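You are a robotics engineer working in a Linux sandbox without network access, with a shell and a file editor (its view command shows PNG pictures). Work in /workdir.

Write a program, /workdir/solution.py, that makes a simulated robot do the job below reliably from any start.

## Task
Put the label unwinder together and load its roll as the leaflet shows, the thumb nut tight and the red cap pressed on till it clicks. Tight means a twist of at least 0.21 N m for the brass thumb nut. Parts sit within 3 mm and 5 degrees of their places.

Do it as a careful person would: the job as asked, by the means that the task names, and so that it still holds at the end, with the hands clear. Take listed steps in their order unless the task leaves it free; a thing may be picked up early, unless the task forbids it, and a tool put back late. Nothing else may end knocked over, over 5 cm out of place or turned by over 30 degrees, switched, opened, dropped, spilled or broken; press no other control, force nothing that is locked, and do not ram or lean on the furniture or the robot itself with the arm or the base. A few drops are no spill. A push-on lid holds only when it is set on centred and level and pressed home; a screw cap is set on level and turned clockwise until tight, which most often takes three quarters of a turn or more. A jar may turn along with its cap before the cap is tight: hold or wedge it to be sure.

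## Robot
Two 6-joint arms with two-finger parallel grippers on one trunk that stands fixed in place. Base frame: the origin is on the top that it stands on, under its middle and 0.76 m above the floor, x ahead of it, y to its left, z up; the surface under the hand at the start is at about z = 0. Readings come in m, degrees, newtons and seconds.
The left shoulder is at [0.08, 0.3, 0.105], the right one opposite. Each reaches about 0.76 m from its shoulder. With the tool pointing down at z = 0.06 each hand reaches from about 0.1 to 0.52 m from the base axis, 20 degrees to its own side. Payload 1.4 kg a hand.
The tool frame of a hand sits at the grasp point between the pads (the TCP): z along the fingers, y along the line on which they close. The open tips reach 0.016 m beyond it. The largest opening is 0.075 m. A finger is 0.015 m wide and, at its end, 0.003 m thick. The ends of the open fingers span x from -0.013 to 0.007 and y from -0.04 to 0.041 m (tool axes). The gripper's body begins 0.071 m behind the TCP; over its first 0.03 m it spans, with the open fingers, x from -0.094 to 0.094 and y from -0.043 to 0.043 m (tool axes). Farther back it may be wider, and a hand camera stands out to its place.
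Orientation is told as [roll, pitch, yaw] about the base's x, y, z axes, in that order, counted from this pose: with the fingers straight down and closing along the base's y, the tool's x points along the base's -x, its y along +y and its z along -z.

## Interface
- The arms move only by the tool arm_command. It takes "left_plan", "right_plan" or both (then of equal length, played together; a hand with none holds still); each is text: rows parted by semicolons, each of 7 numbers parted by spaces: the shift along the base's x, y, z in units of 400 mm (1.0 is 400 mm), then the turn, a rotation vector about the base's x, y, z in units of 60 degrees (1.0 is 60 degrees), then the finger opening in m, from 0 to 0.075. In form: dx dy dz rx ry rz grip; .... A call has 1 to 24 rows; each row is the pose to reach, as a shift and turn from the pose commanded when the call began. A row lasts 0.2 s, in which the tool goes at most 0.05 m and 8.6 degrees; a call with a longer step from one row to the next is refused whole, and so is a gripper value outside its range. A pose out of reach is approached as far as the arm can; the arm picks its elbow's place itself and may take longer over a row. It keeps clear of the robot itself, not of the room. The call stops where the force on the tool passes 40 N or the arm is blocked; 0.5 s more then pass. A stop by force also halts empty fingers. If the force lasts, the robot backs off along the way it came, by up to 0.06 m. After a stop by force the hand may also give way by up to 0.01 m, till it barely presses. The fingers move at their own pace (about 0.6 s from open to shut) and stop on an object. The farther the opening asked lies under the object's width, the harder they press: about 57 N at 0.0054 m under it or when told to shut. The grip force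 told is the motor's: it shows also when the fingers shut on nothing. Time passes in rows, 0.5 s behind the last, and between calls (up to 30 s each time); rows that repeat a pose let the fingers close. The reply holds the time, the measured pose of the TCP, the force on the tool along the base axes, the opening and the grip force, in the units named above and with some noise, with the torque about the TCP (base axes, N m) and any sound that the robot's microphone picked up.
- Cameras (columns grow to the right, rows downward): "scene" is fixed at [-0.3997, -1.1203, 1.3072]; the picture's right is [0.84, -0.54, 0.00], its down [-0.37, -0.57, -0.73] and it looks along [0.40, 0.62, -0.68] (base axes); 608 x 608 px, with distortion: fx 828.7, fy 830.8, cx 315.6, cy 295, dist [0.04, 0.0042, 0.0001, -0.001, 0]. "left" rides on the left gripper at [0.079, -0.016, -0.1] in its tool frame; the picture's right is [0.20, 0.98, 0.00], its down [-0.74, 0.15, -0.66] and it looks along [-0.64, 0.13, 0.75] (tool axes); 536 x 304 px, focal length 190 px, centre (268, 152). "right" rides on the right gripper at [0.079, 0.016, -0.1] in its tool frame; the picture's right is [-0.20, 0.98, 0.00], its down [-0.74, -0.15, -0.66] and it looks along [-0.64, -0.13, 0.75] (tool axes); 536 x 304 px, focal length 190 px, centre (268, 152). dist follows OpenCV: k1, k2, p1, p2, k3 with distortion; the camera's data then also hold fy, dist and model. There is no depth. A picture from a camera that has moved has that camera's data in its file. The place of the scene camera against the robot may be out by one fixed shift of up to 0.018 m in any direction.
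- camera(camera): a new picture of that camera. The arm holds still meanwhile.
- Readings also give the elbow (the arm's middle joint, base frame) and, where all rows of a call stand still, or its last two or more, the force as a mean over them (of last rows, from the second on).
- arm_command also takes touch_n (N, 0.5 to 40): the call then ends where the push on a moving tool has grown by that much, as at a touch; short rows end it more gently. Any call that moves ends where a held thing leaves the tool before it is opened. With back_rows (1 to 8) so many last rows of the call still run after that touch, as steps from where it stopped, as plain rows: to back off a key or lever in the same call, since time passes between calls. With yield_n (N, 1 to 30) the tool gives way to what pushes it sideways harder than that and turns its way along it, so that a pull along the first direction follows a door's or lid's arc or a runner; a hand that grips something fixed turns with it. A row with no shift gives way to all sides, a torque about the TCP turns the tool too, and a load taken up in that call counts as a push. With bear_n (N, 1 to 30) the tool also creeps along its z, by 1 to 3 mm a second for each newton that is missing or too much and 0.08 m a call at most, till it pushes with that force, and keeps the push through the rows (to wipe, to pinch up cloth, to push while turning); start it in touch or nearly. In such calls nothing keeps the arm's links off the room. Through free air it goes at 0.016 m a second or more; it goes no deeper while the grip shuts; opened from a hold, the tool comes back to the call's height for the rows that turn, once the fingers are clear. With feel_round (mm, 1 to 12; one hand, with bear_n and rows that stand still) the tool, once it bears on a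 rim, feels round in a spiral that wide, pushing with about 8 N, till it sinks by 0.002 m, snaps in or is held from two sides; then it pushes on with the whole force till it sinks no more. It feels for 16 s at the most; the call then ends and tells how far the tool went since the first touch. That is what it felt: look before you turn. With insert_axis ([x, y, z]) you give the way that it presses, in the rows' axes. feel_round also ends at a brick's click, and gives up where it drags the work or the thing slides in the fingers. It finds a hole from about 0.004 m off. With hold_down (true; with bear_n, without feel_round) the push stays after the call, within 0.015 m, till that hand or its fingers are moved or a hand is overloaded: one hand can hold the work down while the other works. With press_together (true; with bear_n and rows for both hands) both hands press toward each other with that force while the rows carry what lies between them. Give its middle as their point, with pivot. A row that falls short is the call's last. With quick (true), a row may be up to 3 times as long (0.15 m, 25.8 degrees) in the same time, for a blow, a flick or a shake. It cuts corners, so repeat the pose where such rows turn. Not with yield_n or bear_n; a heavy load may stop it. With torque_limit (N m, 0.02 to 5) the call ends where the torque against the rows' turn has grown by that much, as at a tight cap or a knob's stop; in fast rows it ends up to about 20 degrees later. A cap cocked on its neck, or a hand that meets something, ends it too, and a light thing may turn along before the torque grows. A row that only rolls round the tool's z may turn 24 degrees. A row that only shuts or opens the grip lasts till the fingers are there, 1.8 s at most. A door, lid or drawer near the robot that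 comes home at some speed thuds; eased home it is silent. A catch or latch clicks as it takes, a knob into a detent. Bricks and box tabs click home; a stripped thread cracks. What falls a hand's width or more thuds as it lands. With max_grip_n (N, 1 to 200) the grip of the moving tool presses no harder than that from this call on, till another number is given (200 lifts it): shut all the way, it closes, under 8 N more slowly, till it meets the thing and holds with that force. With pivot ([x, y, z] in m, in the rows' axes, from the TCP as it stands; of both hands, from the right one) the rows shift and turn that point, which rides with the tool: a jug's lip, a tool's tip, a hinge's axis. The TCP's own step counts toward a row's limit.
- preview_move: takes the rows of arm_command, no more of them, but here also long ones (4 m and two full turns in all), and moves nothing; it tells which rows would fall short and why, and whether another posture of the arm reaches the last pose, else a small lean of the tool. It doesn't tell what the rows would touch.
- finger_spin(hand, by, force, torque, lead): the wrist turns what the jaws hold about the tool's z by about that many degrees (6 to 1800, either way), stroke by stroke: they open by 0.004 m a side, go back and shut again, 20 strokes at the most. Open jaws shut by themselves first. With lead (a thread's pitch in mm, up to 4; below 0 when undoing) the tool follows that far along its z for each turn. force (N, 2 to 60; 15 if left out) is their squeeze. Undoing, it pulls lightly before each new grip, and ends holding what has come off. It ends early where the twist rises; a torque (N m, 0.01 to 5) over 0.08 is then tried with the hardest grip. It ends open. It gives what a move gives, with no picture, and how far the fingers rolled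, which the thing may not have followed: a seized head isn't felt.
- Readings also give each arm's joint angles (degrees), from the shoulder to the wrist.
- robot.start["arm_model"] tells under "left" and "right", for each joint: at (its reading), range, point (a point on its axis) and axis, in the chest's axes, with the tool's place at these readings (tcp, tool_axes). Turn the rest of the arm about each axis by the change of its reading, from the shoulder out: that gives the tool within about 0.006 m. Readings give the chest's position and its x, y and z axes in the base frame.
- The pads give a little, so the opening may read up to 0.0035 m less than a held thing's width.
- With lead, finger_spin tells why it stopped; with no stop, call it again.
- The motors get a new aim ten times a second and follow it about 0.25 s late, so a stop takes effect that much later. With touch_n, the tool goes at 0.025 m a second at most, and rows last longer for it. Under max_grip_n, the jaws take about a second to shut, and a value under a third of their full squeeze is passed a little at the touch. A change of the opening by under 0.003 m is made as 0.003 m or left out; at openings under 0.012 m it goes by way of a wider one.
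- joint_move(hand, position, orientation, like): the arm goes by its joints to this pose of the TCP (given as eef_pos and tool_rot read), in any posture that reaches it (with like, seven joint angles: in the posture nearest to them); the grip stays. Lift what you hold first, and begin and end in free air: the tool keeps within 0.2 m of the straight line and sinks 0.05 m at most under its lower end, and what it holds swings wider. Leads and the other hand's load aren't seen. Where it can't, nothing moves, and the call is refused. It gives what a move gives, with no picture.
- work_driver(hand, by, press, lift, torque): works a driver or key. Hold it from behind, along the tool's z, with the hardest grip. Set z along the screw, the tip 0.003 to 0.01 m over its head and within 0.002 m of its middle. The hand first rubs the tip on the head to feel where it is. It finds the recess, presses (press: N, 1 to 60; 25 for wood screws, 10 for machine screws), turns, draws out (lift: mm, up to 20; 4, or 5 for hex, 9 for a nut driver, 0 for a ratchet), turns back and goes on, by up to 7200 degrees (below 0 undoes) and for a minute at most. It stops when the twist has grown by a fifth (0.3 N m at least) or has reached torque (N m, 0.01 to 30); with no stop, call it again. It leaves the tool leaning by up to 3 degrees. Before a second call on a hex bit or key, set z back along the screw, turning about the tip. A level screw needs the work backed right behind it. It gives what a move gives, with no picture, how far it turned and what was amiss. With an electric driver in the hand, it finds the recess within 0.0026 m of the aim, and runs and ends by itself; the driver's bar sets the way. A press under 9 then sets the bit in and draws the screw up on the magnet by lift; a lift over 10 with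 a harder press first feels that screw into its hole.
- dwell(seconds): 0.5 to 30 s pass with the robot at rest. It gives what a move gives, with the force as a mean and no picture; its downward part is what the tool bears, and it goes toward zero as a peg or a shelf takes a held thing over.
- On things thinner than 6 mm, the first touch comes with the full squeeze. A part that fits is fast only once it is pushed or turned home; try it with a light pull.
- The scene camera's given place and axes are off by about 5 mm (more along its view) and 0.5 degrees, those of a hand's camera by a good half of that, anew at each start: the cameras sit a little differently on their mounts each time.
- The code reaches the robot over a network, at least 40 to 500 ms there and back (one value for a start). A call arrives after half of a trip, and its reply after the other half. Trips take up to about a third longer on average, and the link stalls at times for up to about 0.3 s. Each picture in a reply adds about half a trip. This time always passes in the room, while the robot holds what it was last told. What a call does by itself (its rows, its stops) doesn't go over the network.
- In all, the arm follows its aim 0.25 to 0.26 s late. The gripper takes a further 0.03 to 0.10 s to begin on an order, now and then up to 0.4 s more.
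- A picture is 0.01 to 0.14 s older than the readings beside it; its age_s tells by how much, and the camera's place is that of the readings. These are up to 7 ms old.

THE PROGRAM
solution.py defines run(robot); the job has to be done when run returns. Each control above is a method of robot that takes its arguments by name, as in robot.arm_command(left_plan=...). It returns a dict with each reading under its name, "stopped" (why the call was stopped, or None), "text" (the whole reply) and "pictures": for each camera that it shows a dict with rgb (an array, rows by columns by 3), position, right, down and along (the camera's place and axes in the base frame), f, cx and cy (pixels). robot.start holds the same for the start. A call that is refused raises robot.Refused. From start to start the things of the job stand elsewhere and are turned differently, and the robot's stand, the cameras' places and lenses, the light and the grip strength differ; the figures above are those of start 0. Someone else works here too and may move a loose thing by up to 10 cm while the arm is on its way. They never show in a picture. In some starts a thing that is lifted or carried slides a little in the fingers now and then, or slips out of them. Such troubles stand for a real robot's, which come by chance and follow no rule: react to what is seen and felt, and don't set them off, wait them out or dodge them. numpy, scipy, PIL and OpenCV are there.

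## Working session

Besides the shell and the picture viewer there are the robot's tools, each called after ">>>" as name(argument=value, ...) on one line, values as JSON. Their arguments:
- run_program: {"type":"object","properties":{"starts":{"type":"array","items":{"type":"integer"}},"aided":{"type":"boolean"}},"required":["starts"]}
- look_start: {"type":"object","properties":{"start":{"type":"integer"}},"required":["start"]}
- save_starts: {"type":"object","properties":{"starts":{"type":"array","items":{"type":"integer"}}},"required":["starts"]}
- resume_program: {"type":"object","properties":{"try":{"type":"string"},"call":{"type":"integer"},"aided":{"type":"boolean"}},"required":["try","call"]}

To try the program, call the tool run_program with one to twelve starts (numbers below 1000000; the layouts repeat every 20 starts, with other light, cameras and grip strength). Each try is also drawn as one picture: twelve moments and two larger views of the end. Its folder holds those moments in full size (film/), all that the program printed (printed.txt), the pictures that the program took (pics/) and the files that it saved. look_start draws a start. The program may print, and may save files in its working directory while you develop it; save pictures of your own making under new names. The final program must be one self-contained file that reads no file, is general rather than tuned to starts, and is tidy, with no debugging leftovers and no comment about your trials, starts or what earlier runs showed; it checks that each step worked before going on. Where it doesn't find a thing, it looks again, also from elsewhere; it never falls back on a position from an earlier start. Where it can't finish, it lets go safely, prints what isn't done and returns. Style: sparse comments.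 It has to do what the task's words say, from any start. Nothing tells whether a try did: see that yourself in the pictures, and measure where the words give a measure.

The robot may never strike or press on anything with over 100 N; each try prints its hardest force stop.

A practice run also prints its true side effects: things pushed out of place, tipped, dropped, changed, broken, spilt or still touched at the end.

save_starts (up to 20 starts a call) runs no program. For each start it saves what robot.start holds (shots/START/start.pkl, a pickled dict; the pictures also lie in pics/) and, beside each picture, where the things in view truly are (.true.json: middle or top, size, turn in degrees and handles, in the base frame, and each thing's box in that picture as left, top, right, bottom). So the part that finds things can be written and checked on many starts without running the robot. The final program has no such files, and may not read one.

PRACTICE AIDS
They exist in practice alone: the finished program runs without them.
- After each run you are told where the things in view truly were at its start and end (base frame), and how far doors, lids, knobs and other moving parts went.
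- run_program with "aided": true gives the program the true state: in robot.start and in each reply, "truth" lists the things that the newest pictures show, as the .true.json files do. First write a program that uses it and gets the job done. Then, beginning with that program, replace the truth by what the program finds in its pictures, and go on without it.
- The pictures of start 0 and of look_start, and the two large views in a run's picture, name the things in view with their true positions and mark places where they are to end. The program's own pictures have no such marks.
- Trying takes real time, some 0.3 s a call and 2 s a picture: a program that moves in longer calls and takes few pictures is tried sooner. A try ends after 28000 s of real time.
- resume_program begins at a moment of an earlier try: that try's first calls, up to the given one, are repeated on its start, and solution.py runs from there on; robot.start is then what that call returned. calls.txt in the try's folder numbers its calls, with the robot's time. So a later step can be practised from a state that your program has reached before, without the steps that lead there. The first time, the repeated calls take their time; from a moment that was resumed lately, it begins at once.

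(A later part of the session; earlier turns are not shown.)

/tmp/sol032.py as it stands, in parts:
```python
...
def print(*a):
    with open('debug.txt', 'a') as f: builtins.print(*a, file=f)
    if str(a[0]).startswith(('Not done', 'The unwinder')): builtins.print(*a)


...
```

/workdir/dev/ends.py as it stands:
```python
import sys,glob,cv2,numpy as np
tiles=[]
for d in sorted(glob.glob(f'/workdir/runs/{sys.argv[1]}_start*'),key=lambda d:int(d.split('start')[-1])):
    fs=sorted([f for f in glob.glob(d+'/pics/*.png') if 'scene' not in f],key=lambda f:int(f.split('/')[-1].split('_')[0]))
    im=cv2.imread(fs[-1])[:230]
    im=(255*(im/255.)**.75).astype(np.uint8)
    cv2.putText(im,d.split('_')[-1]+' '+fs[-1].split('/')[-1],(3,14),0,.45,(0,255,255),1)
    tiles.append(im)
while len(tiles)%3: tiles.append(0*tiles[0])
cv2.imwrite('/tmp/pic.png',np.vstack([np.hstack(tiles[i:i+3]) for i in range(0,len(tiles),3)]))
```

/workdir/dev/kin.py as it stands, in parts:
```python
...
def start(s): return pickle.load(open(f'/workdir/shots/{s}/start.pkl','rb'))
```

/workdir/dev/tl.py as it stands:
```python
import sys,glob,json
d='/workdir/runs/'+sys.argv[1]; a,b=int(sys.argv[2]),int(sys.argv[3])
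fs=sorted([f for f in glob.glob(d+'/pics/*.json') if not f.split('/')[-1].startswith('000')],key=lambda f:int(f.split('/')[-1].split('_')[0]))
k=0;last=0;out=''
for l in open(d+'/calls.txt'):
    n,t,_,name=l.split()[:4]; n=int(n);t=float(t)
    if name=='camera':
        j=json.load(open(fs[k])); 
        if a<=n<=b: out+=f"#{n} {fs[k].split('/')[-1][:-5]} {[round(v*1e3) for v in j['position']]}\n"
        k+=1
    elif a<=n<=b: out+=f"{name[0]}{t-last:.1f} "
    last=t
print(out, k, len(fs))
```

>>> run_program(starts=[120,121,122,123,124,125,126,127,128,129,130,131])

```text
start 120: the program ran to its end; ended at 803 s after 490 calls; force stops 0; side effects: none; picture: runs/044_start120/film.png
truly, at the start (base frame, m): unwinder base middle [0.178, 0.052, 0.053], turned 20.0 degrees; brake collar middle [0.398, -0.303, 0.01], turned -79.0 degrees; blue hub flange middle [0.333, 0.404, 0.017], turned -92.0 degrees; blank label roll middle [0.488, -0.291, 0.025], turned -79.0 degrees; orange top flange middle [0.46, 0.399, 0.013], turned -92.0 degrees; guide roller middle [0.509, -0.373, 0.029], turned -79.0 degrees; brass thumb nut middle [0.438, -0.377, 0.012], turned -79.0 degrees; red post cap middle [0.378, -0.373, 0.012], turned -79.0 degrees; unwinder parts tray middle [0.441, -0.341, 0.01], turned -79.0 degrees; flange tray middle [0.396, 0.402, 0.005], turned -92.0 degrees; status card middle [0.438, -0.535, 0.033], turned -90.0 degrees; done sign stand middle [0.499, -0.535, 0.026], turned -90.0 degrees; in-progress sign stand middle [0.299, -0.535, 0.026], turned -90.0 degrees; left end divider middle [0.495, 0.544, 0.045], turned -91.0 degrees; status card middle [0.652, 0.429, 0.033], turned -91.0 degrees; status card middle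 [0.238, -0.535, 0.033], turned -90.0 degrees
truly, at the end (base frame, m): unwinder base middle [0.178, 0.052, 0.053], turned 20.0 degrees; blue hub flange middle [0.145, 0.041, 0.039], turned 177.0 degrees; blank label roll middle [0.145, 0.04, 0.05], turned -5.0 degrees; orange top flange middle [0.145, 0.041, 0.079], turned 164.0 degrees; guide roller middle [0.249, 0.057, 0.051], turned 8.0 degrees; brass thumb nut middle [0.145, 0.04, 0.096], turned -9.0 degrees; red post cap middle [0.248, 0.057, 0.086], turned -5.0 degrees; status card middle [0.238, -0.535, 0.033], turned -90.0 degrees; in-progress sign stand middle [0.299, -0.535, 0.026], turned -90.0 degrees; flange tray middle [0.396, 0.402, 0.005], turned -92.0 degrees; status card middle [0.438, -0.535, 0.033], turned -90.0 degrees; unwinder parts tray middle [0.442, -0.339, 0.01], turned -80.0 degrees; done sign stand middle [0.499, -0.535, 0.026], turned -90.0 degrees; left end divider middle [0.495, 0.544, 0.045], turned -91.0 degrees; spare lane divider middle [0.515, -0.625, 0.045], turned -90.0 degrees; label unwinder leaflet middle [0.569, 0.044, 0.133], turned -83.0 degrees
The unwinder is assembled.

start 121: the program ran to its end; ended at 852 s after 457 calls; force stops 0; side effects: none; picture: runs/044_start121/film.png
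truly, at the start (base frame, m): unwinder base middle [0.215, -0.009, 0.053], turned -145.0 degrees; brake collar middle [0.288, -0.288, 0.01], turned -77.0 degrees; blue hub flange middle [0.31, 0.357, 0.017], turned -84.0 degrees; blank label roll middle [0.376, -0.272, 0.025], turned -77.0 degrees; orange top flange middle [0.437, 0.369, 0.013], turned -84.0 degrees; guide roller middle [0.401, -0.354, 0.029], turned -77.0 degrees; brass thumb nut middle [0.33, -0.36, 0.012], turned -77.0 degrees; red post cap middle [0.27, -0.359, 0.012], turned -77.0 degrees; flange tray middle [0.374, 0.363, 0.005], turned -84.0 degrees; unwinder parts tray middle [0.332, -0.324, 0.01], turned -77.0 degrees; status card middle [0.438, -0.535, 0.033], turned -90.0 degrees; done sign stand middle [0.499, -0.535, 0.026], turned -90.0 degrees; in-progress sign stand middle [0.299, -0.535, 0.026], turned -90.0 degrees; left end divider middle [0.495, 0.544, 0.045], turned -91.0 degrees; status card middle [0.652, 0.429, 0.033], turned -91.0 degrees; status card middle [0.238, -0.535, 0.033], turned -90.0 degrees
truly, at the end (base frame, m): unwinder base middle [0.215, -0.009, 0.053], turned -145.0 degrees; blue hub flange middle [0.244, 0.011, 0.039], turned 65.0 degrees; orange top flange middle [0.244, 0.011, 0.079], turned 40.0 degrees; guide roller middle [0.149, -0.032, 0.051], turned 4.0 degrees; red post cap middle [0.148, -0.032, 0.086], turned 9.0 degrees; status card middle [0.238, -0.535, 0.033], turned -90.0 degrees; in-progress sign stand middle [0.299, -0.535, 0.026], turned -90.0 degrees; flange tray middle [0.374, 0.363, 0.005], turned -84.0 degrees; unwinder parts tray middle [0.332, -0.321, 0.01], turned -78.0 degrees; status card middle [0.438, -0.535, 0.033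], turned -90.0 degrees; done sign stand middle [0.499, -0.535, 0.026], turned -90.0 degrees; left end divider middle [0.495, 0.544, 0.045], turned -91.0 degrees; spare lane divider middle [0.515, -0.625, 0.045], turned -90.0 degrees; label unwinder leaflet middle [0.574, 0.041, 0.133], turned -88.0 degrees; spare lane divider middle [0.515, -0.675, 0.045], turned -90.0 degrees; status card middle [0.652, 0.429, 0.033], turned -91.0 degrees
The unwinder is assembled.

start 122: the program ran to its end; ended at 862 s after 523 calls; force stops 0; side effects: none; picture: runs/044_start122/film.png
truly, at the start (base frame, m): unwinder base middle [0.258, -0.152, 0.053], turned 79.0 degrees; brake collar middle [0.228, -0.433, 0.01], turned -94.0 degrees; blue hub flange middle [0.293, 0.243, 0.017], turned -103.0 degrees; blank label roll middle [0.317, -0.445, 0.025], turned -94.0 degrees; orange top flange middle [0.418, 0.215, 0.013], turned -103.0 degrees; guide roller middle [0.316, -0.53, 0.029], turned -94.0 degrees; brass thumb nut middle [0.247, -0.515, 0.012], turned -94.0 degrees; red post cap middle [0.19, -0.496, 0.012], turned -94.0 degrees; unwinder parts tray middle [0.259, -0.481, 0.01], turned -94.0 degrees; flange tray middle [0.356, 0.229, 0.005], turned -103.0 degrees; left end divider middle [0.445, 0.394, 0.045], turned -91.0 degrees; status card middle [0.188, -0.685, 0.033], turned -90.0 degrees; status card middle [0.602, 0.279, 0.033], turned -91.0 degrees; in-progress sign stand middle [0.249, -0.685, 0.026], turned -90.0 degrees; pending sign stand middle [0.663, 0.278, 0.026], turned -91.0 degrees; status card middle [0.388, -0.685, 0.033], turned -90.0 degrees
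truly, at the end (base frame, m): unwinder base middle [0.258, -0.152, 0.053], turned 79.0 degrees; blue hub flange middle [0.252, -0.187, 0.039], turned -159.0 degrees; blank label roll middle [0.252, -0.187, 0.05], turned -31.0 degrees; orange top flange middle [0.252, -0.186, 0.079], turned 166.0 degrees; guide roller middle [0.291, -0.089, 0.051], turned -7.0 degrees; brass thumb nut middle [0.252, -0.187, 0.096], turned -69.0 degrees; red post cap middle [0.29, -0.089, 0.086], turned 10.0 degrees; unwinder parts tray middle [0.26, -0.481, 0.01], turned -94.0 degrees; flange tray middle [0.356, 0.229, 0.005], turned -103.0 degrees; left end divider middle [0.445, 0.394, 0.045], turned -91.0 degrees; status card middle [0.188, -0.685, 0.033], turned -90.0 degrees; in-progress sign stand middle [0.249, -0.685, 0.026], turned -90.0 degrees; status card middle [0.388, -0.685, 0.033], turned -90.0 degrees; tall carton middle [0.317, 0.645, 0.143], turned -97.0 degrees; status card middle [0.602, 0.279, 0.033], turned -91.0 degrees; done sign stand middle [0.449, -0.685, 0.026], turned -90.0 degrees
The unwinder is assembled.

start 123: the program ran to its end; ended at 868 s after 476 calls; force stops 0; side effects: none; picture: runs/044_start123/film.png
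truly, at the start (base frame, m): unwinder base middle [0.188, -0.141, 0.053], turned -14.0 degrees; brake collar middle [0.378, -0.515, 0.01], turned -83.0 degrees; blue hub flange middle [0.289, 0.188, 0.017], turned -84.0 degrees; blank label roll middle [0.468, -0.509, 0.025], turned -83.0 degrees; orange top flange middle [0.416, 0.202, 0.013], turned -84.0 degrees; guide roller middle [0.483, -0.593, 0.029], turned -83.0 degrees; brass thumb nut middle [0.412, -0.591, 0.012], turned -83.0 degrees; red post cap middle [0.353, -0.583, 0.012], turned -83.0 degrees; left end divider middle [0.495, 0.344, 0.045], turned -91.0 degrees; flange tray middle [0.353, 0.195, 0.005], turned -84.0 degrees; status card middle [0.238, -0.735, 0.033], turned -90.0 degrees; unwinder parts tray middle [0.418, -0.555, 0.01], turned -83.0 degrees; in-progress sign stand middle [0.299, -0.735, 0.026], turned -90.0 degrees; status card middle [0.652, 0.229, 0.033], turned -91.0 degrees; tall carton middle [0.367, 0.595, 0.143], turned -97.0 degrees; pending sign stand middle [0.713, 0.228, 0.026], turned -91.0 degrees
truly, at the end (base frame, m): unwinder base middle [0.188, -0.141, 0.053], turned -14.0 degrees; blue hub flange middle [0.154, -0.132, 0.039], turned -157.0 degrees; blank label roll middle [0.154, -0.132, 0.05], turned -34.0 degrees; orange top flange middle [0.154, -0.131, 0.079], turned -168.0 degrees; guide roller middle [0.249, -0.177, 0.051], turned -16.0 degrees; brass thumb nut middle [0.154, -0.132, 0.096], turned -48.0 degrees; red post cap middle [0.249, -0.177, 0.086], turned -4.0 degrees; flange tray middle [0.353, 0.195, 0.005], turned -84.0 degrees; left end divider middle [0.495, 0.344, 0.045], turned -91.0 degrees; unwinder parts tray middle [0.418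, -0.554, 0.01], turned -83.0 degrees; status card middle [0.238, -0.735, 0.033], turned -90.0 degrees; in-progress sign stand middle [0.299, -0.735, 0.026], turned -90.0 degrees; label unwinder leaflet middle [0.495, -0.199, 0.133], turned -97.0 degrees; status card middle [0.438, -0.735, 0.033], turned -90.0 degrees; status card middle [0.652, 0.229, 0.033], turned -91.0 degrees
Setback: the thumb nut is not where it was.
The unwinder is assembled.

start 124: the program ran to its end; ended at 752 s after 550 calls; force stops 0; side effects: none; picture: runs/044_start124/film.png
truly, at the start (base frame, m): unwinder base middle [0.299, -0.199, 0.053], turned -167.0 degrees; brake collar middle [0.232, -0.518, 0.01], turned -106.0 degrees; blue hub flange middle [0.3, 0.146, 0.017], turned -95.0 degrees; blank label roll middle [0.317, -0.547, 0.025], turned -106.0 degrees; orange top flange middle [0.428, 0.134, 0.013], turned -95.0 degrees; guide roller middle [0.299, -0.63, 0.029], turned -106.0 degrees; brass thumb nut middle [0.234, -0.601, 0.012], turned -106.0 degrees; red post cap middle [0.183, -0.571, 0.012], turned -106.0 degrees; left end divider middle [0.445, 0.294, 0.045], turned -91.0 degrees; label unwinder leaflet middle [0.545, -0.216, 0.133], turned -89.0 degrees; flange tray middle [0.364, 0.14, 0.005], turned -95.0 degrees; status card middle [0.602, 0.179, 0.033], turned -91.0 degrees; tall carton middle [0.317, 0.545, 0.143], turned -97.0 degrees; pending sign stand middle [0.663, 0.178, 0.026], turned -91.0 degrees; flat carton middle [0.623, 0.506, 0.053], turned -100.0 degrees; unwinder parts tray middle [0.253, -0.571, 0.01], turned -106.0 degrees
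truly, at the end (base frame, m): unwinder base middle [0.299, -0.199, 0.053], turned -167.0 degrees; blue hub flange middle [0.333, -0.191, 0.039], turned 179.0 degrees; blank label roll middle [0.334, -0.191, 0.05], turned -41.0 degrees; orange top flange middle [0.333, -0.191, 0.079], turned -146.0 degrees; guide roller middle [0.228, -0.195, 0.051], turned -13.0 degrees; brass thumb nut middle [0.333, -0.191, 0.096], turned -61.0 degrees; red post cap middle [0.228, -0.196, 0.086], turned -7.0 degrees; unwinder parts tray middle [0.256, -0.568, 0.01], turned -107.0 degrees; left end divider middle [0.445, 0.294, 0.045], turned -91.0 degrees; tall carton middle [0.317, 0.545, 0.143], turned -97.0 degrees; flange tray middle [0.364, 0.14, 0.005], turned -95.0 degrees; status card middle [0.188, -0.785, 0.033], turned -90.0 degrees; in-progress sign stand middle [0.249, -0.785, 0.026], turned -90.0 degrees; status card middle [0.602, 0.179, 0.033], turned -91.0 degrees; label unwinder leaflet middle [0.545, -0.216, 0.133], turned -89.0 degrees; status card middle [0.388, -0.785, 0.033], turned -90.0 degrees
The unwinder is assembled.

start 125: the program ran to its end; ended at 916 s after 490 calls; force stops 0; side effects: none; picture: runs/044_start125/film.png
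truly, at the start (base frame, m): unwinder base middle [0.251, 0.018, 0.053], turned -146.0 degrees; brake collar middle [0.424, -0.278, 0.01], turned -84.0 degrees; blue hub flange middle [0.227, 0.332, 0.017], turned -94.0 degrees; blank label roll middle [0.514, -0.273, 0.025], turned -84.0 degrees; orange top flange middle [0.355, 0.324, 0.013], turned -94.0 degrees; guide roller middle [0.528, -0.357, 0.029], turned -84.0 degrees; brass thumb nut middle [0.457, -0.355, 0.012], turned -84.0 degrees; red post cap middle [0.398, -0.346, 0.012], turned -84.0 degrees; unwinder parts tray middle [0.463, -0.319, 0.01], turned -84.0 degrees; flange tray middle [0.291, 0.328, 0.005], turned -94.0 degrees; status card middle [0.438, -0.535, 0.033], turned -90.0 degrees; done sign stand middle [0.499, -0.535, 0.026], turned -90.0 degrees; in-progress sign stand middle [0.299, -0.535, 0.026], turned -90.0 degrees; left end divider middle [0.495, 0.544, 0.045], turned -91.0 degrees; status card middle [0.652, 0.429, 0.033], turned -91.0 degrees; status card middle [0.238, -0.535, 0.033], turned -90.0 degrees
truly, at the end (base frame, m): unwinder base middle [0.251, 0.018, 0.053], turned -146.0 degrees; blue hub flange middle [0.28, 0.038, 0.039], turned -175.0 degrees; orange top flange middle [0.28, 0.037, 0.079], turned -109.0 degrees; guide roller middle [0.184, -0.003, 0.051], turned -8.0 degrees; brass thumb nut middle [0.28, 0.037, 0.096], turned -35.0 degrees; red post cap middle [0.183, -0.003, 0.086], turned -8.0 degrees; flange tray middle [0.291, 0.328, 0.005], turned -94.0 degrees; status card middle [0.238, -0.535, 0.033], turned -90.0 degrees; in-progress sign stand middle [0.299, -0.535, 0.026], turned -90.0 degrees; status card middle [0.438, -0.535, 0.033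], turned -90.0 degrees; unwinder parts tray middle [0.463, -0.319, 0.01], turned -84.0 degrees; done sign stand middle [0.499, -0.535, 0.026], turned -90.0 degrees; left end divider middle [0.495, 0.544, 0.045], turned -91.0 degrees; spare lane divider middle [0.515, -0.625, 0.045], turned -90.0 degrees; label unwinder leaflet middle [0.574, 0.028, 0.133], turned -96.0 degrees; spare lane divider middle [0.515, -0.675, 0.045], turned -90.0 degrees
The unwinder is assembled.

start 126: the program ran to its end; ended at 849 s after 484 calls; force stops 0; side effects: none; picture: runs/044_start126/film.png
truly, at the start (base frame, m): unwinder base middle [0.26, -0.09, 0.053], turned 24.0 degrees; brake collar middle [0.408, -0.385, 0.01], turned -91.0 degrees; blue hub flange middle [0.248, 0.244, 0.017], turned -92.0 degrees; blank label roll middle [0.498, -0.391, 0.025], turned -91.0 degrees; orange top flange middle [0.376, 0.239, 0.013], turned -92.0 degrees; guide roller middle [0.502, -0.476, 0.029], turned -91.0 degrees; brass thumb nut middle [0.432, -0.466, 0.012], turned -91.0 degrees; red post cap middle [0.374, -0.45, 0.012], turned -91.0 degrees; flange tray middle [0.312, 0.242, 0.005], turned -92.0 degrees; status card middle [0.238, -0.635, 0.033], turned -90.0 degrees; in-progress sign stand middle [0.299, -0.635, 0.026], turned -90.0 degrees; left end divider middle [0.495, 0.444, 0.045], turned -91.0 degrees; unwinder parts tray middle [0.442, -0.431, 0.01], turned -91.0 degrees; status card middle [0.438, -0.635, 0.033], turned -90.0 degrees; status card middle [0.652, 0.329, 0.033], turned -91.0 degrees; done sign stand middle [0.499, -0.635, 0.026], turned -90.0 degrees
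truly, at the end (base frame, m): unwinder base middle [0.26, -0.09, 0.053], turned 24.0 degrees; blue hub flange middle [0.228, -0.104, 0.039], turned 131.0 degrees; blank label roll middle [0.228, -0.104, 0.05], turned -142.0 degrees; orange top flange middle [0.228, -0.104, 0.079], turned 140.0 degrees; guide roller middle [0.331, -0.081, 0.051], turned -50.0 degrees; brass thumb nut middle [0.228, -0.104, 0.096], turned -52.0 degrees; red post cap middle [0.33, -0.081, 0.086], turned -25.0 degrees; flange tray middle [0.312, 0.242, 0.005], turned -92.0 degrees; status card middle [0.238, -0.635, 0.033], turned -90.0 degrees; in-progress sign stand middle [0.299, -0.635, 0.026], turned -90.0 degrees; unwinder parts tray middle [0.445, -0.425, 0.01], turned -92.0 degrees; left end divider middle [0.495, 0.444, 0.045], turned -91.0 degrees; status card middle [0.438, -0.635, 0.033], turned -90.0 degrees; done sign stand middle [0.499, -0.635, 0.026], turned -90.0 degrees; tall carton middle [0.367, 0.695, 0.143], turned -97.0 degrees; status card middle [0.652, 0.329, 0.033], turned -91.0 degrees
The unwinder is assembled.

start 127: the program ran to its end; ended at 784 s after 482 calls; force stops 0; side effects: none; picture: runs/044_start127/film.png
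truly, at the start (base frame, m): unwinder base middle [0.189, -0.036, 0.053], turned 8.0 degrees; brake collar middle [0.41, -0.395, 0.01], turned -80.0 degrees; blue hub flange middle [0.344, 0.303, 0.017], turned -102.0 degrees; blank label roll middle [0.499, -0.385, 0.025], turned -80.0 degrees; orange top flange middle [0.469, 0.277, 0.013], turned -102.0 degrees; guide roller middle [0.519, -0.468, 0.029], turned -80.0 degrees; brass thumb nut middle [0.448, -0.47, 0.012], turned -80.0 degrees; red post cap middle [0.388, -0.465, 0.012], turned -80.0 degrees; flange tray middle [0.406, 0.29, 0.005], turned -102.0 degrees; status card middle [0.238, -0.635, 0.033], turned -90.0 degrees; in-progress sign stand middle [0.299, -0.635, 0.026], turned -90.0 degrees; left end divider middle [0.495, 0.444, 0.045], turned -91.0 degrees; unwinder parts tray middle [0.452, -0.433, 0.01], turned -80.0 degrees; status card middle [0.438, -0.635, 0.033], turned -90.0 degrees; status card middle [0.652, 0.329, 0.033], turned -91.0 degrees; done sign stand middle [0.499, -0.635, 0.026], turned -90.0 degrees
truly, at the end (base frame, m): unwinder base middle [0.189, -0.036, 0.053], turned 8.0 degrees; blue hub flange middle [0.154, -0.041, 0.039], turned -178.0 degrees; orange top flange middle [0.155, -0.04, 0.079], turned -170.0 degrees; red post cap middle [0.259, -0.046, 0.086], turned -2.0 degrees; flange tray middle [0.406, 0.29, 0.005], turned -102.0 degrees; status card middle [0.238, -0.635, 0.033], turned -90.0 degrees; in-progress sign stand middle [0.299, -0.635, 0.026], turned -90.0 degrees; unwinder parts tray middle [0.452, -0.433, 0.01], turned -80.0 degrees; left end divider middle [0.495, 0.444, 0.045], turned -91.0 degrees; status card middle [0.438, -0.635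, 0.033], turned -90.0 degrees; done sign stand middle [0.499, -0.635, 0.026], turned -90.0 degrees
The unwinder is assembled.

start 128: the program ran to its end; ended at 800 s after 463 calls; force stops 0; side effects: none; picture: runs/044_start128/film.png
truly, at the start (base frame, m): unwinder base middle [0.209, 0.046, 0.053], turned 121.0 degrees; brake collar middle [0.303, -0.308, 0.01], turned -82.0 degrees; blue hub flange middle [0.295, 0.372, 0.017], turned -99.0 degrees; blank label roll middle [0.393, -0.299, 0.025], turned -82.0 degrees; orange top flange middle [0.421, 0.351, 0.013], turned -99.0 degrees; guide roller middle [0.41, -0.383, 0.029], turned -82.0 degrees; brass thumb nut middle [0.339, -0.383, 0.012], turned -82.0 degrees; red post cap middle [0.28, -0.377, 0.012], turned -82.0 degrees; flange tray middle [0.358, 0.362, 0.005], turned -99.0 degrees; unwinder parts tray middle [0.344, -0.347, 0.01], turned -82.0 degrees; status card middle [0.438, -0.535, 0.033], turned -90.0 degrees; done sign stand middle [0.499, -0.535, 0.026], turned -90.0 degrees; in-progress sign stand middle [0.299, -0.535, 0.026], turned -90.0 degrees; left end divider middle [0.495, 0.544, 0.045], turned -91.0 degrees; status card middle [0.652, 0.429, 0.033], turned -91.0 degrees; status card middle [0.238, -0.535, 0.033], turned -90.0 degrees
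truly, at the end (base frame, m): unwinder base middle [0.209, 0.047, 0.053], turned 121.0 degrees; blue hub flange middle [0.227, 0.016, 0.039], turned -148.0 degrees; orange top flange middle [0.227, 0.016, 0.079], turned 157.0 degrees; guide roller middle [0.191, 0.115, 0.051], turned -16.0 degrees; brass thumb nut middle [0.227, 0.017, 0.096], turned -37.0 degrees; red post cap middle [0.191, 0.115, 0.086], turned 8.0 degrees; status card middle [0.238, -0.535, 0.033], turned -90.0 degrees; flange tray middle [0.358, 0.362, 0.005], turned -99.0 degrees; in-progress sign stand middle [0.299, -0.535, 0.026], turned -90.0 degrees; unwinder parts tray middle [0.341, -0.355, 0.01], turned -82.0 degrees; status card middle [0.438, -0.535, 0.033], turned -90.0 degrees; done sign stand middle [0.499, -0.535, 0.026], turned -90.0 degrees; left end divider middle [0.495, 0.544, 0.045], turned -91.0 degrees; spare lane divider middle [0.515, -0.625, 0.045], turned -90.0 degrees; label unwinder leaflet middle [0.547, 0.014, 0.133], turned -102.0 degrees; spare lane divider middle [0.515, -0.675, 0.045], turned -90.0 degrees
Setback: the red cap is not where it was.
The unwinder is assembled.

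start 129: the program ran to its end; ended at 833 s after 542 calls; force stops 0; side effects: none; picture: runs/044_start129/film.png
truly, at the start (base frame, m): unwinder base middle [0.231, -0.199, 0.053], turned 12.0 degrees; brake collar middle [0.255, -0.513, 0.01], turned -77.0 degrees; blue hub flange middle [0.314, 0.151, 0.017], turned -91.0 degrees; blank label roll middle [0.344, -0.498, 0.025], turned -77.0 degrees; orange top flange middle [0.442, 0.15, 0.013], turned -91.0 degrees; guide roller middle [0.367, -0.58, 0.029], turned -77.0 degrees; brass thumb nut middle [0.297, -0.586, 0.012], turned -77.0 degrees; red post cap middle [0.237, -0.584, 0.012], turned -77.0 degrees; left end divider middle [0.445, 0.344, 0.045], turned -91.0 degrees; label unwinder leaflet middle [0.52, -0.163, 0.133], turned -94.0 degrees; flange tray middle [0.378, 0.151, 0.005], turned -91.0 degrees; status card middle [0.602, 0.229, 0.033], turned -91.0 degrees; pending sign stand middle [0.663, 0.228, 0.026], turned -91.0 degrees; unwinder parts tray middle [0.299, -0.549, 0.01], turned -77.0 degrees; tall carton middle [0.317, 0.595, 0.143], turned -97.0 degrees; flat carton middle [0.623, 0.556, 0.053], turned -100.0 degrees
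truly, at the end (base frame, m): unwinder base middle [0.231, -0.199, 0.053], turned 12.0 degrees; blue hub flange middle [0.196, -0.206, 0.039], turned 3.0 degrees; orange top flange middle [0.196, -0.206, 0.079], turned -44.0 degrees; guide roller middle [0.302, -0.205, 0.051], turned -55.0 degrees; brass thumb nut middle [0.196, -0.206, 0.096], turned 9.0 degrees; red post cap middle [0.301, -0.205, 0.086], turned 1.0 degrees; unwinder parts tray middle [0.294, -0.552, 0.01], turned -77.0 degrees; left end divider middle [0.445, 0.344, 0.045], turned -91.0 degrees; flange tray middle [0.378, 0.151, 0.005], turned -91.0 degrees; status card middle [0.188, -0.735, 0.033], turned -90.0 degrees; in-progress sign stand middle [0.249, -0.735, 0.026], turned -90.0 degrees; status card middle [0.602, 0.229, 0.033], turned -91.0 degrees; status card middle [0.388, -0.735, 0.033], turned -90.0 degrees; done sign stand middle [0.449, -0.735, 0.026], turned -90.0 degrees; pending sign stand middle [0.663, 0.228, 0.026], turned -91.0 degrees; label unwinder leaflet middle [0.52, -0.163, 0.133], turned -94.0 degrees
The unwinder is assembled.

start 130: the program ran to its end; ended at 662 s after 460 calls; force stops 0; side effects: none; picture: runs/044_start130/film.png
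truly, at the start (base frame, m): unwinder base middle [0.252, -0.131, 0.053], turned -160.0 degrees; brake collar middle [0.313, -0.488, 0.01], turned -99.0 degrees; blue hub flange middle [0.246, 0.133, 0.017], turned -87.0 degrees; blank label roll middle [0.401, -0.507, 0.025], turned -99.0 degrees; orange top flange middle [0.374, 0.14, 0.013], turned -87.0 degrees; guide roller middle [0.393, -0.592, 0.029], turned -99.0 degrees; brass thumb nut middle [0.325, -0.571, 0.012], turned -99.0 degrees; red post cap middle [0.27, -0.548, 0.012], turned -99.0 degrees; left end divider middle [0.495, 0.344, 0.045], turned -91.0 degrees; unwinder parts tray middle [0.341, -0.538, 0.01], turned -99.0 degrees; flange tray middle [0.31, 0.137, 0.005], turned -87.0 degrees; status card middle [0.238, -0.735, 0.033], turned -90.0 degrees; in-progress sign stand middle [0.299, -0.735, 0.026], turned -90.0 degrees; status card middle [0.652, 0.229, 0.033], turned -91.0 degrees; tall carton middle [0.367, 0.595, 0.143], turned -97.0 degrees; pending sign stand middle [0.713, 0.228, 0.026], turned -91.0 degrees
truly, at the end (base frame, m): unwinder base middle [0.252, -0.131, 0.053], turned -160.0 degrees; blue hub flange middle [0.286, -0.118, 0.039], turned -146.0 degrees; blank label roll middle [0.286, -0.118, 0.05], turned -26.0 degrees; orange top flange middle [0.285, -0.118, 0.079], turned -166.0 degrees; guide roller middle [0.182, -0.135, 0.051], turned -66.0 degrees; brass thumb nut middle [0.285, -0.119, 0.096], turned 10.0 degrees; red post cap middle [0.182, -0.136, 0.086], turned 11.0 degrees; flange tray middle [0.31, 0.137, 0.005], turned -87.0 degrees; unwinder parts tray middle [0.345, -0.535, 0.01], turned -100.0 degrees; left end divider middle [0.495,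 0.344, 0.045], turned -91.0 degrees; status card middle [0.238, -0.735, 0.033], turned -90.0 degrees; in-progress sign stand middle [0.299, -0.735, 0.026], turned -90.0 degrees; status card middle [0.438, -0.735, 0.033], turned -90.0 degrees
The unwinder is assembled.

start 131: the program ran to its end; ended at 953 s after 564 calls; force stops 0; side effects: none; picture: runs/044_start131/film.png
truly, at the start (base frame, m): unwinder base middle [0.294, -0.21, 0.053], turned 75.0 degrees; brake collar middle [0.324, -0.493, 0.01], turned -76.0 degrees; blue hub flange middle [0.338, 0.199, 0.017], turned -93.0 degrees; blank label roll middle [0.413, -0.475, 0.025], turned -76.0 degrees; orange top flange middle [0.465, 0.192, 0.013], turned -93.0 degrees; guide roller middle [0.438, -0.557, 0.029], turned -76.0 degrees; brass thumb nut middle [0.368, -0.564, 0.012], turned -76.0 degrees; red post cap middle [0.308, -0.564, 0.012], turned -76.0 degrees; left end divider middle [0.495, 0.344, 0.045], turned -91.0 degrees; flange tray middle [0.402, 0.196, 0.005], turned -93.0 degrees; unwinder parts tray middle [0.369, -0.528, 0.01], turned -76.0 degrees; status card middle [0.238, -0.735, 0.033], turned -90.0 degrees; in-progress sign stand middle [0.299, -0.735, 0.026], turned -90.0 degrees; status card middle [0.652, 0.229, 0.033], turned -91.0 degrees; tall carton middle [0.367, 0.595, 0.143], turned -97.0 degrees; pending sign stand middle [0.713, 0.228, 0.026], turned -91.0 degrees
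truly, at the end (base frame, m): unwinder base middle [0.294, -0.21, 0.053], turned 75.0 degrees; blue hub flange middle [0.285, -0.244, 0.039], turned 177.0 degrees; blank label roll middle [0.285, -0.244, 0.05], turned -20.0 degrees; orange top flange middle [0.285, -0.244, 0.079], turned 119.0 degrees; guide roller middle [0.331, -0.149, 0.051], turned -32.0 degrees; brass thumb nut middle [0.285, -0.244, 0.096], turned -18.0 degrees; red post cap middle [0.331, -0.15, 0.086], turned -6.0 degrees; flange tray middle [0.401, 0.195, 0.005], turned -93.0 degrees; unwinder parts tray middle [0.373, -0.524, 0.01], turned -76.0 degrees; left end divider middle [0.495, 0.344, 0.045], turned -91.0 degrees; tall carton middle [0.367, 0.595, 0.143], turned -97.0 degrees; status card middle [0.238, -0.735, 0.033], turned -90.0 degrees; in-progress sign stand middle [0.299, -0.735, 0.026], turned -90.0 degrees; status card middle [0.438, -0.735, 0.033], turned -90.0 degrees; status card middle [0.652, 0.229, 0.033], turned -91.0 degrees
Setback: the label roll slipped out of the fingers.
The unwinder is assembled.
```

```bash
cd /workdir/dev; python3 ends.py 044; for s in 121 127; do echo == $s; grep -n dwell ../runs/044_start$s/calls.txt | tail -2; python3 tl.py 044_start$s 335 400; done
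```

```text
== 121
382:382 730.0 s dwell
384:384 733.0 s dwell
a1.1 a2.5 a6.4 d1.9 a1.8 a5.8 #341 388_right [304, -34, 207]
a1.3 a2.5 a9.3 d1.8 a1.9 a5.7 #348 395_right [305, -36, 206]
a1.3 a2.5 a9.3 d1.8 a1.9 a5.7 #355 403_right [304, -36, 206]
a1.4 a2.4 a8.6 d1.8 a1.9 a5.7 #362 410_right [304, -36, 206]
a1.4 a2.5 a1.6 a1.8 a1.9 #368 417_right [250, -67, 206]
a1.3 a1.9 a1.2 d1.8 a1.1 d1.8 a1.1 d1.8 a1.1 d1.8 a1.2 d1.8 a1.1 d1.9 a1.1 d1.9 a1.8 a1.5 #387 436_right [226, -68, 248]
a5.9 #389 439_right [235, -314, 245]
a3.7 #391 441_right [322, -327, 192]
a1.9 #393 443_right [322, -328, 158]
a1.5 a1.2 a1.3 a1.1 #398 448_right [322, -328, 130]
a2.9 #400 450_right [322, -328, 130]
 134 134
== 127
393:393 654.3 s dwell
395:395 657.0 s dwell
a2.1 a5.5 d1.8 a1.7 a5.6 #340 384_right [222, -86, 211]
a1.2 a2.1 a5.6 d1.7 a1.7 a5.6 #347 391_right [222, -85, 211]
a1.1 a2.3 a6.4 d1.7 a1.8 a5.6 #354 399_right [222, -86, 212]
a1.2 a2.1 a5.6 d1.7 a1.7 a5.7 #361 406_right [222, -86, 212]
a1.2 a2.3 a8.4 d1.7 a1.8 a5.6 #368 414_right [222, -86, 211]
a1.2 a2.1 a5.6 d1.7 a1.7 a5.5 #375 421_right [223, -88, 212]
a1.3 a2.2 a1.3 a1.8 a1.7 #381 428_right [171, -121, 210]
a1.2 a1.8 a0.9 d1.7 a1.0 d1.7 a0.9 d1.7 a1.0 d1.7 a1.0 d1.8 a0.9 d1.8 a1.7 a1.4 #398 445_right [150, -125, 254]
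a6.0 a1.0  143 143
```

View /tmp/pic.png

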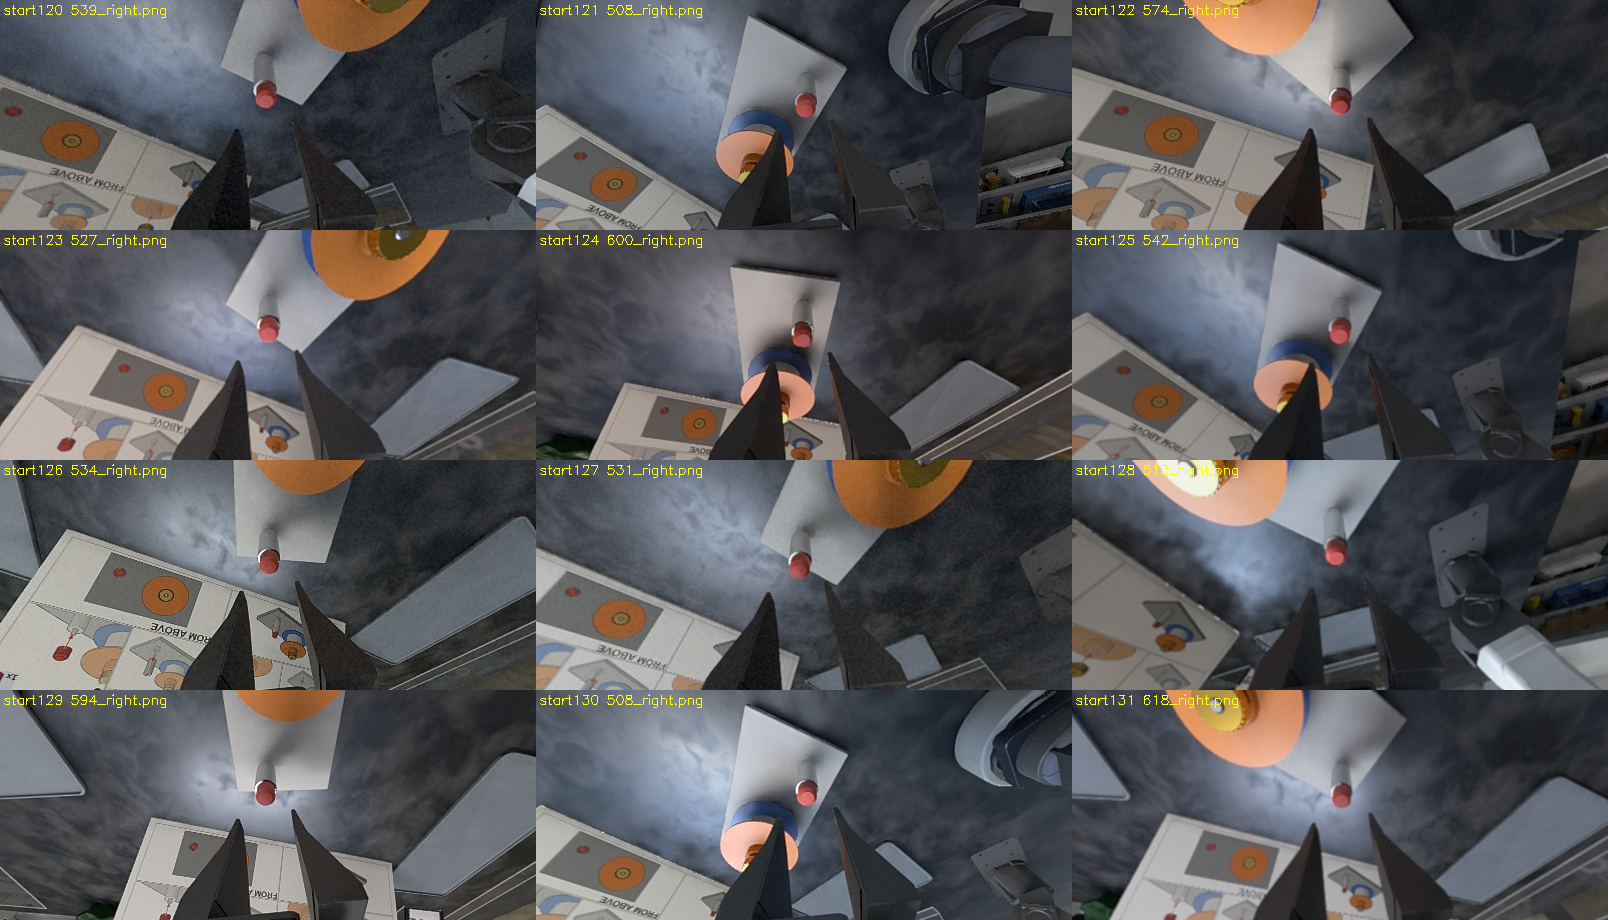

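```bash
cd /workdir; cat > solution.py <<'EOF'
def run(robot):
    print(robot.start["right_wrist_torque"], robot.start["right_opening"])
    raise SystemExit
EOF
```

```text
(no output)
```

>>> resume_program(try="044_start121", call=384)

```text
start 121: the program ran to its end; ended at 733 s after 0 calls; force stops 0; side effects: unwinder nut is still touched; picture: runs/045_start121/film.png
truly, at the start (base frame, m): unwinder base middle [0.215, -0.009, 0.053], turned -145.0 degrees; brake collar middle [0.288, -0.288, 0.01], turned -77.0 degrees; blue hub flange middle [0.31, 0.357, 0.017], turned -84.0 degrees; blank label roll middle [0.376, -0.272, 0.025], turned -77.0 degrees; orange top flange middle [0.437, 0.369, 0.013], turned -84.0 degrees; guide roller middle [0.401, -0.354, 0.029], turned -77.0 degrees; brass thumb nut middle [0.33, -0.36, 0.012], turned -77.0 degrees; red post cap middle [0.27, -0.359, 0.012], turned -77.0 degrees; flange tray middle [0.374, 0.363, 0.005], turned -84.0 degrees; unwinder parts tray middle [0.332, -0.324, 0.01], turned -77.0 degrees; status card middle [0.438, -0.535, 0.033], turned -90.0 degrees; done sign stand middle [0.499, -0.535, 0.026], turned -90.0 degrees; in-progress sign stand middle [0.299, -0.535, 0.026], turned -90.0 degrees; left end divider middle [0.495, 0.544, 0.045], turned -91.0 degrees; status card middle [0.652, 0.429, 0.033], turned -91.0 degrees; status card middle [0.238, -0.535, 0.033], turned -90.0 degrees
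truly, at the end (base frame, m): unwinder base middle [0.215, -0.009, 0.053], turned -145.0 degrees; blue hub flange middle [0.244, 0.011, 0.039], turned 65.0 degrees; blank label roll middle [0.245, 0.011, 0.05], turned 138.0 degrees; orange top flange middle [0.244, 0.011, 0.079], turned 40.0 degrees; guide roller middle [0.4, -0.353, 0.029], turned -77.0 degrees; brass thumb nut middle [0.244, 0.011, 0.096], turned -41.0 degrees; red post cap middle [0.27, -0.357, 0.012], turned -77.0 degrees; flange tray middle [0.374, 0.363, 0.005], turned -84.0 degrees; label unwinder leaflet middle [0.574, 0.041, 0.133], turned -88.0 degrees; unwinder parts tray middle [0.332, -0.322, 0.01], turned -77.0 degrees; left end divider middle [0.495, 0.544, 0.045], turned -91.0 degrees; status card middle [0.652, 0.429, 0.033], turned -91.0 degrees
[0.01, 0.12, 0.37] 0.0274
```

>>> resume_program(try="044_start127", call=395)

```text
start 127: the program ran to its end; ended at 657 s after 0 calls; force stops 0; side effects: unwinder nut is still touched; picture: runs/046_start127/film.png
truly, at the start (base frame, m): unwinder base middle [0.189, -0.036, 0.053], turned 8.0 degrees; brake collar middle [0.41, -0.395, 0.01], turned -80.0 degrees; blue hub flange middle [0.344, 0.303, 0.017], turned -102.0 degrees; blank label roll middle [0.499, -0.385, 0.025], turned -80.0 degrees; orange top flange middle [0.469, 0.277, 0.013], turned -102.0 degrees; guide roller middle [0.519, -0.468, 0.029], turned -80.0 degrees; brass thumb nut middle [0.448, -0.47, 0.012], turned -80.0 degrees; red post cap middle [0.388, -0.465, 0.012], turned -80.0 degrees; flange tray middle [0.406, 0.29, 0.005], turned -102.0 degrees; status card middle [0.238, -0.635, 0.033], turned -90.0 degrees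; in-progress sign stand middle [0.299, -0.635, 0.026], turned -90.0 degrees; left end divider middle [0.495, 0.444, 0.045], turned -91.0 degrees; unwinder parts tray middle [0.452, -0.433, 0.01], turned -80.0 degrees; status card middle [0.438, -0.635, 0.033], turned -90.0 degrees; status card middle [0.652, 0.329, 0.033], turned -91.0 degrees; done sign stand middle [0.499, -0.635, 0.026], turned -90.0 degrees
truly, at the end (base frame, m): unwinder base middle [0.189, -0.036, 0.053], turned 8.0 degrees; blue hub flange middle [0.154, -0.041, 0.039], turned -178.0 degrees; orange top flange middle [0.155, -0.04, 0.079], turned -170.0 degrees; guide roller middle [0.519, -0.468, 0.029], turned -80.0 degrees; brass thumb nut middle [0.155, -0.041, 0.096], turned -25.0 degrees; flange tray middle [0.406, 0.29, 0.005], turned -102.0 degrees; left end divider middle [0.495, 0.444, 0.045], turned -91.0 degrees; label unwinder leaflet middle [0.569, -0.088, 0.133], turned -86.0 degrees; tall carton middle [0.367, 0.695, 0.143], turned -97.0 degrees; status card middle [0.652, 0.329, 0.033], turned -91.0 degrees
[0.02, 0.01, 0.4] 0.0277
```

```bash
cd /workdir; cp dev/final041.py solution.py; cmp solution.py runs/044_start131/solution.py && cmp solution.py runs/041_start108/solution.py && echo "final file restored"; python3 -c "import ast;ast.parse(open('solution.py').read())"; wc -l solution.py; grep -nE "open\(|pickle|imwrite|imread|truth|debug|np\.(load|save)" solution.py; grep -n "print(" solution.py; grep -n "#" solution.py
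```

```text
final file restored
1898 solution.py
1873:            print(f"Setback: {trouble}.")
1894:        print("Not done: " + ", ".join(part.name for part in to_do) + "." if to_do else "The unwinder is assembled.")
29:# The hands keep in front of this slope between the trays, where the leaflet leans.
31:# This far to the side of the parts they keep above the signs.
530:            # All points of one edge share an unknown bias, which is taken out here.
955:# Heights of a part's underside: at the rim it has to get over, where it is let go, and where it belongs.
1175:                # On its side or upside down, more of a part's edges are faint, most so brass on brass.
1285:        self.nut_lift = 2 * MM  # keeps the fingertips off the wider hub under the nut
1307:    # Finding things
1441:    # Planning
1538:    # Handling
1588:            # The fingertips may rest on the disc, so they come off it before they open wide.
1686:    # Fitting
```

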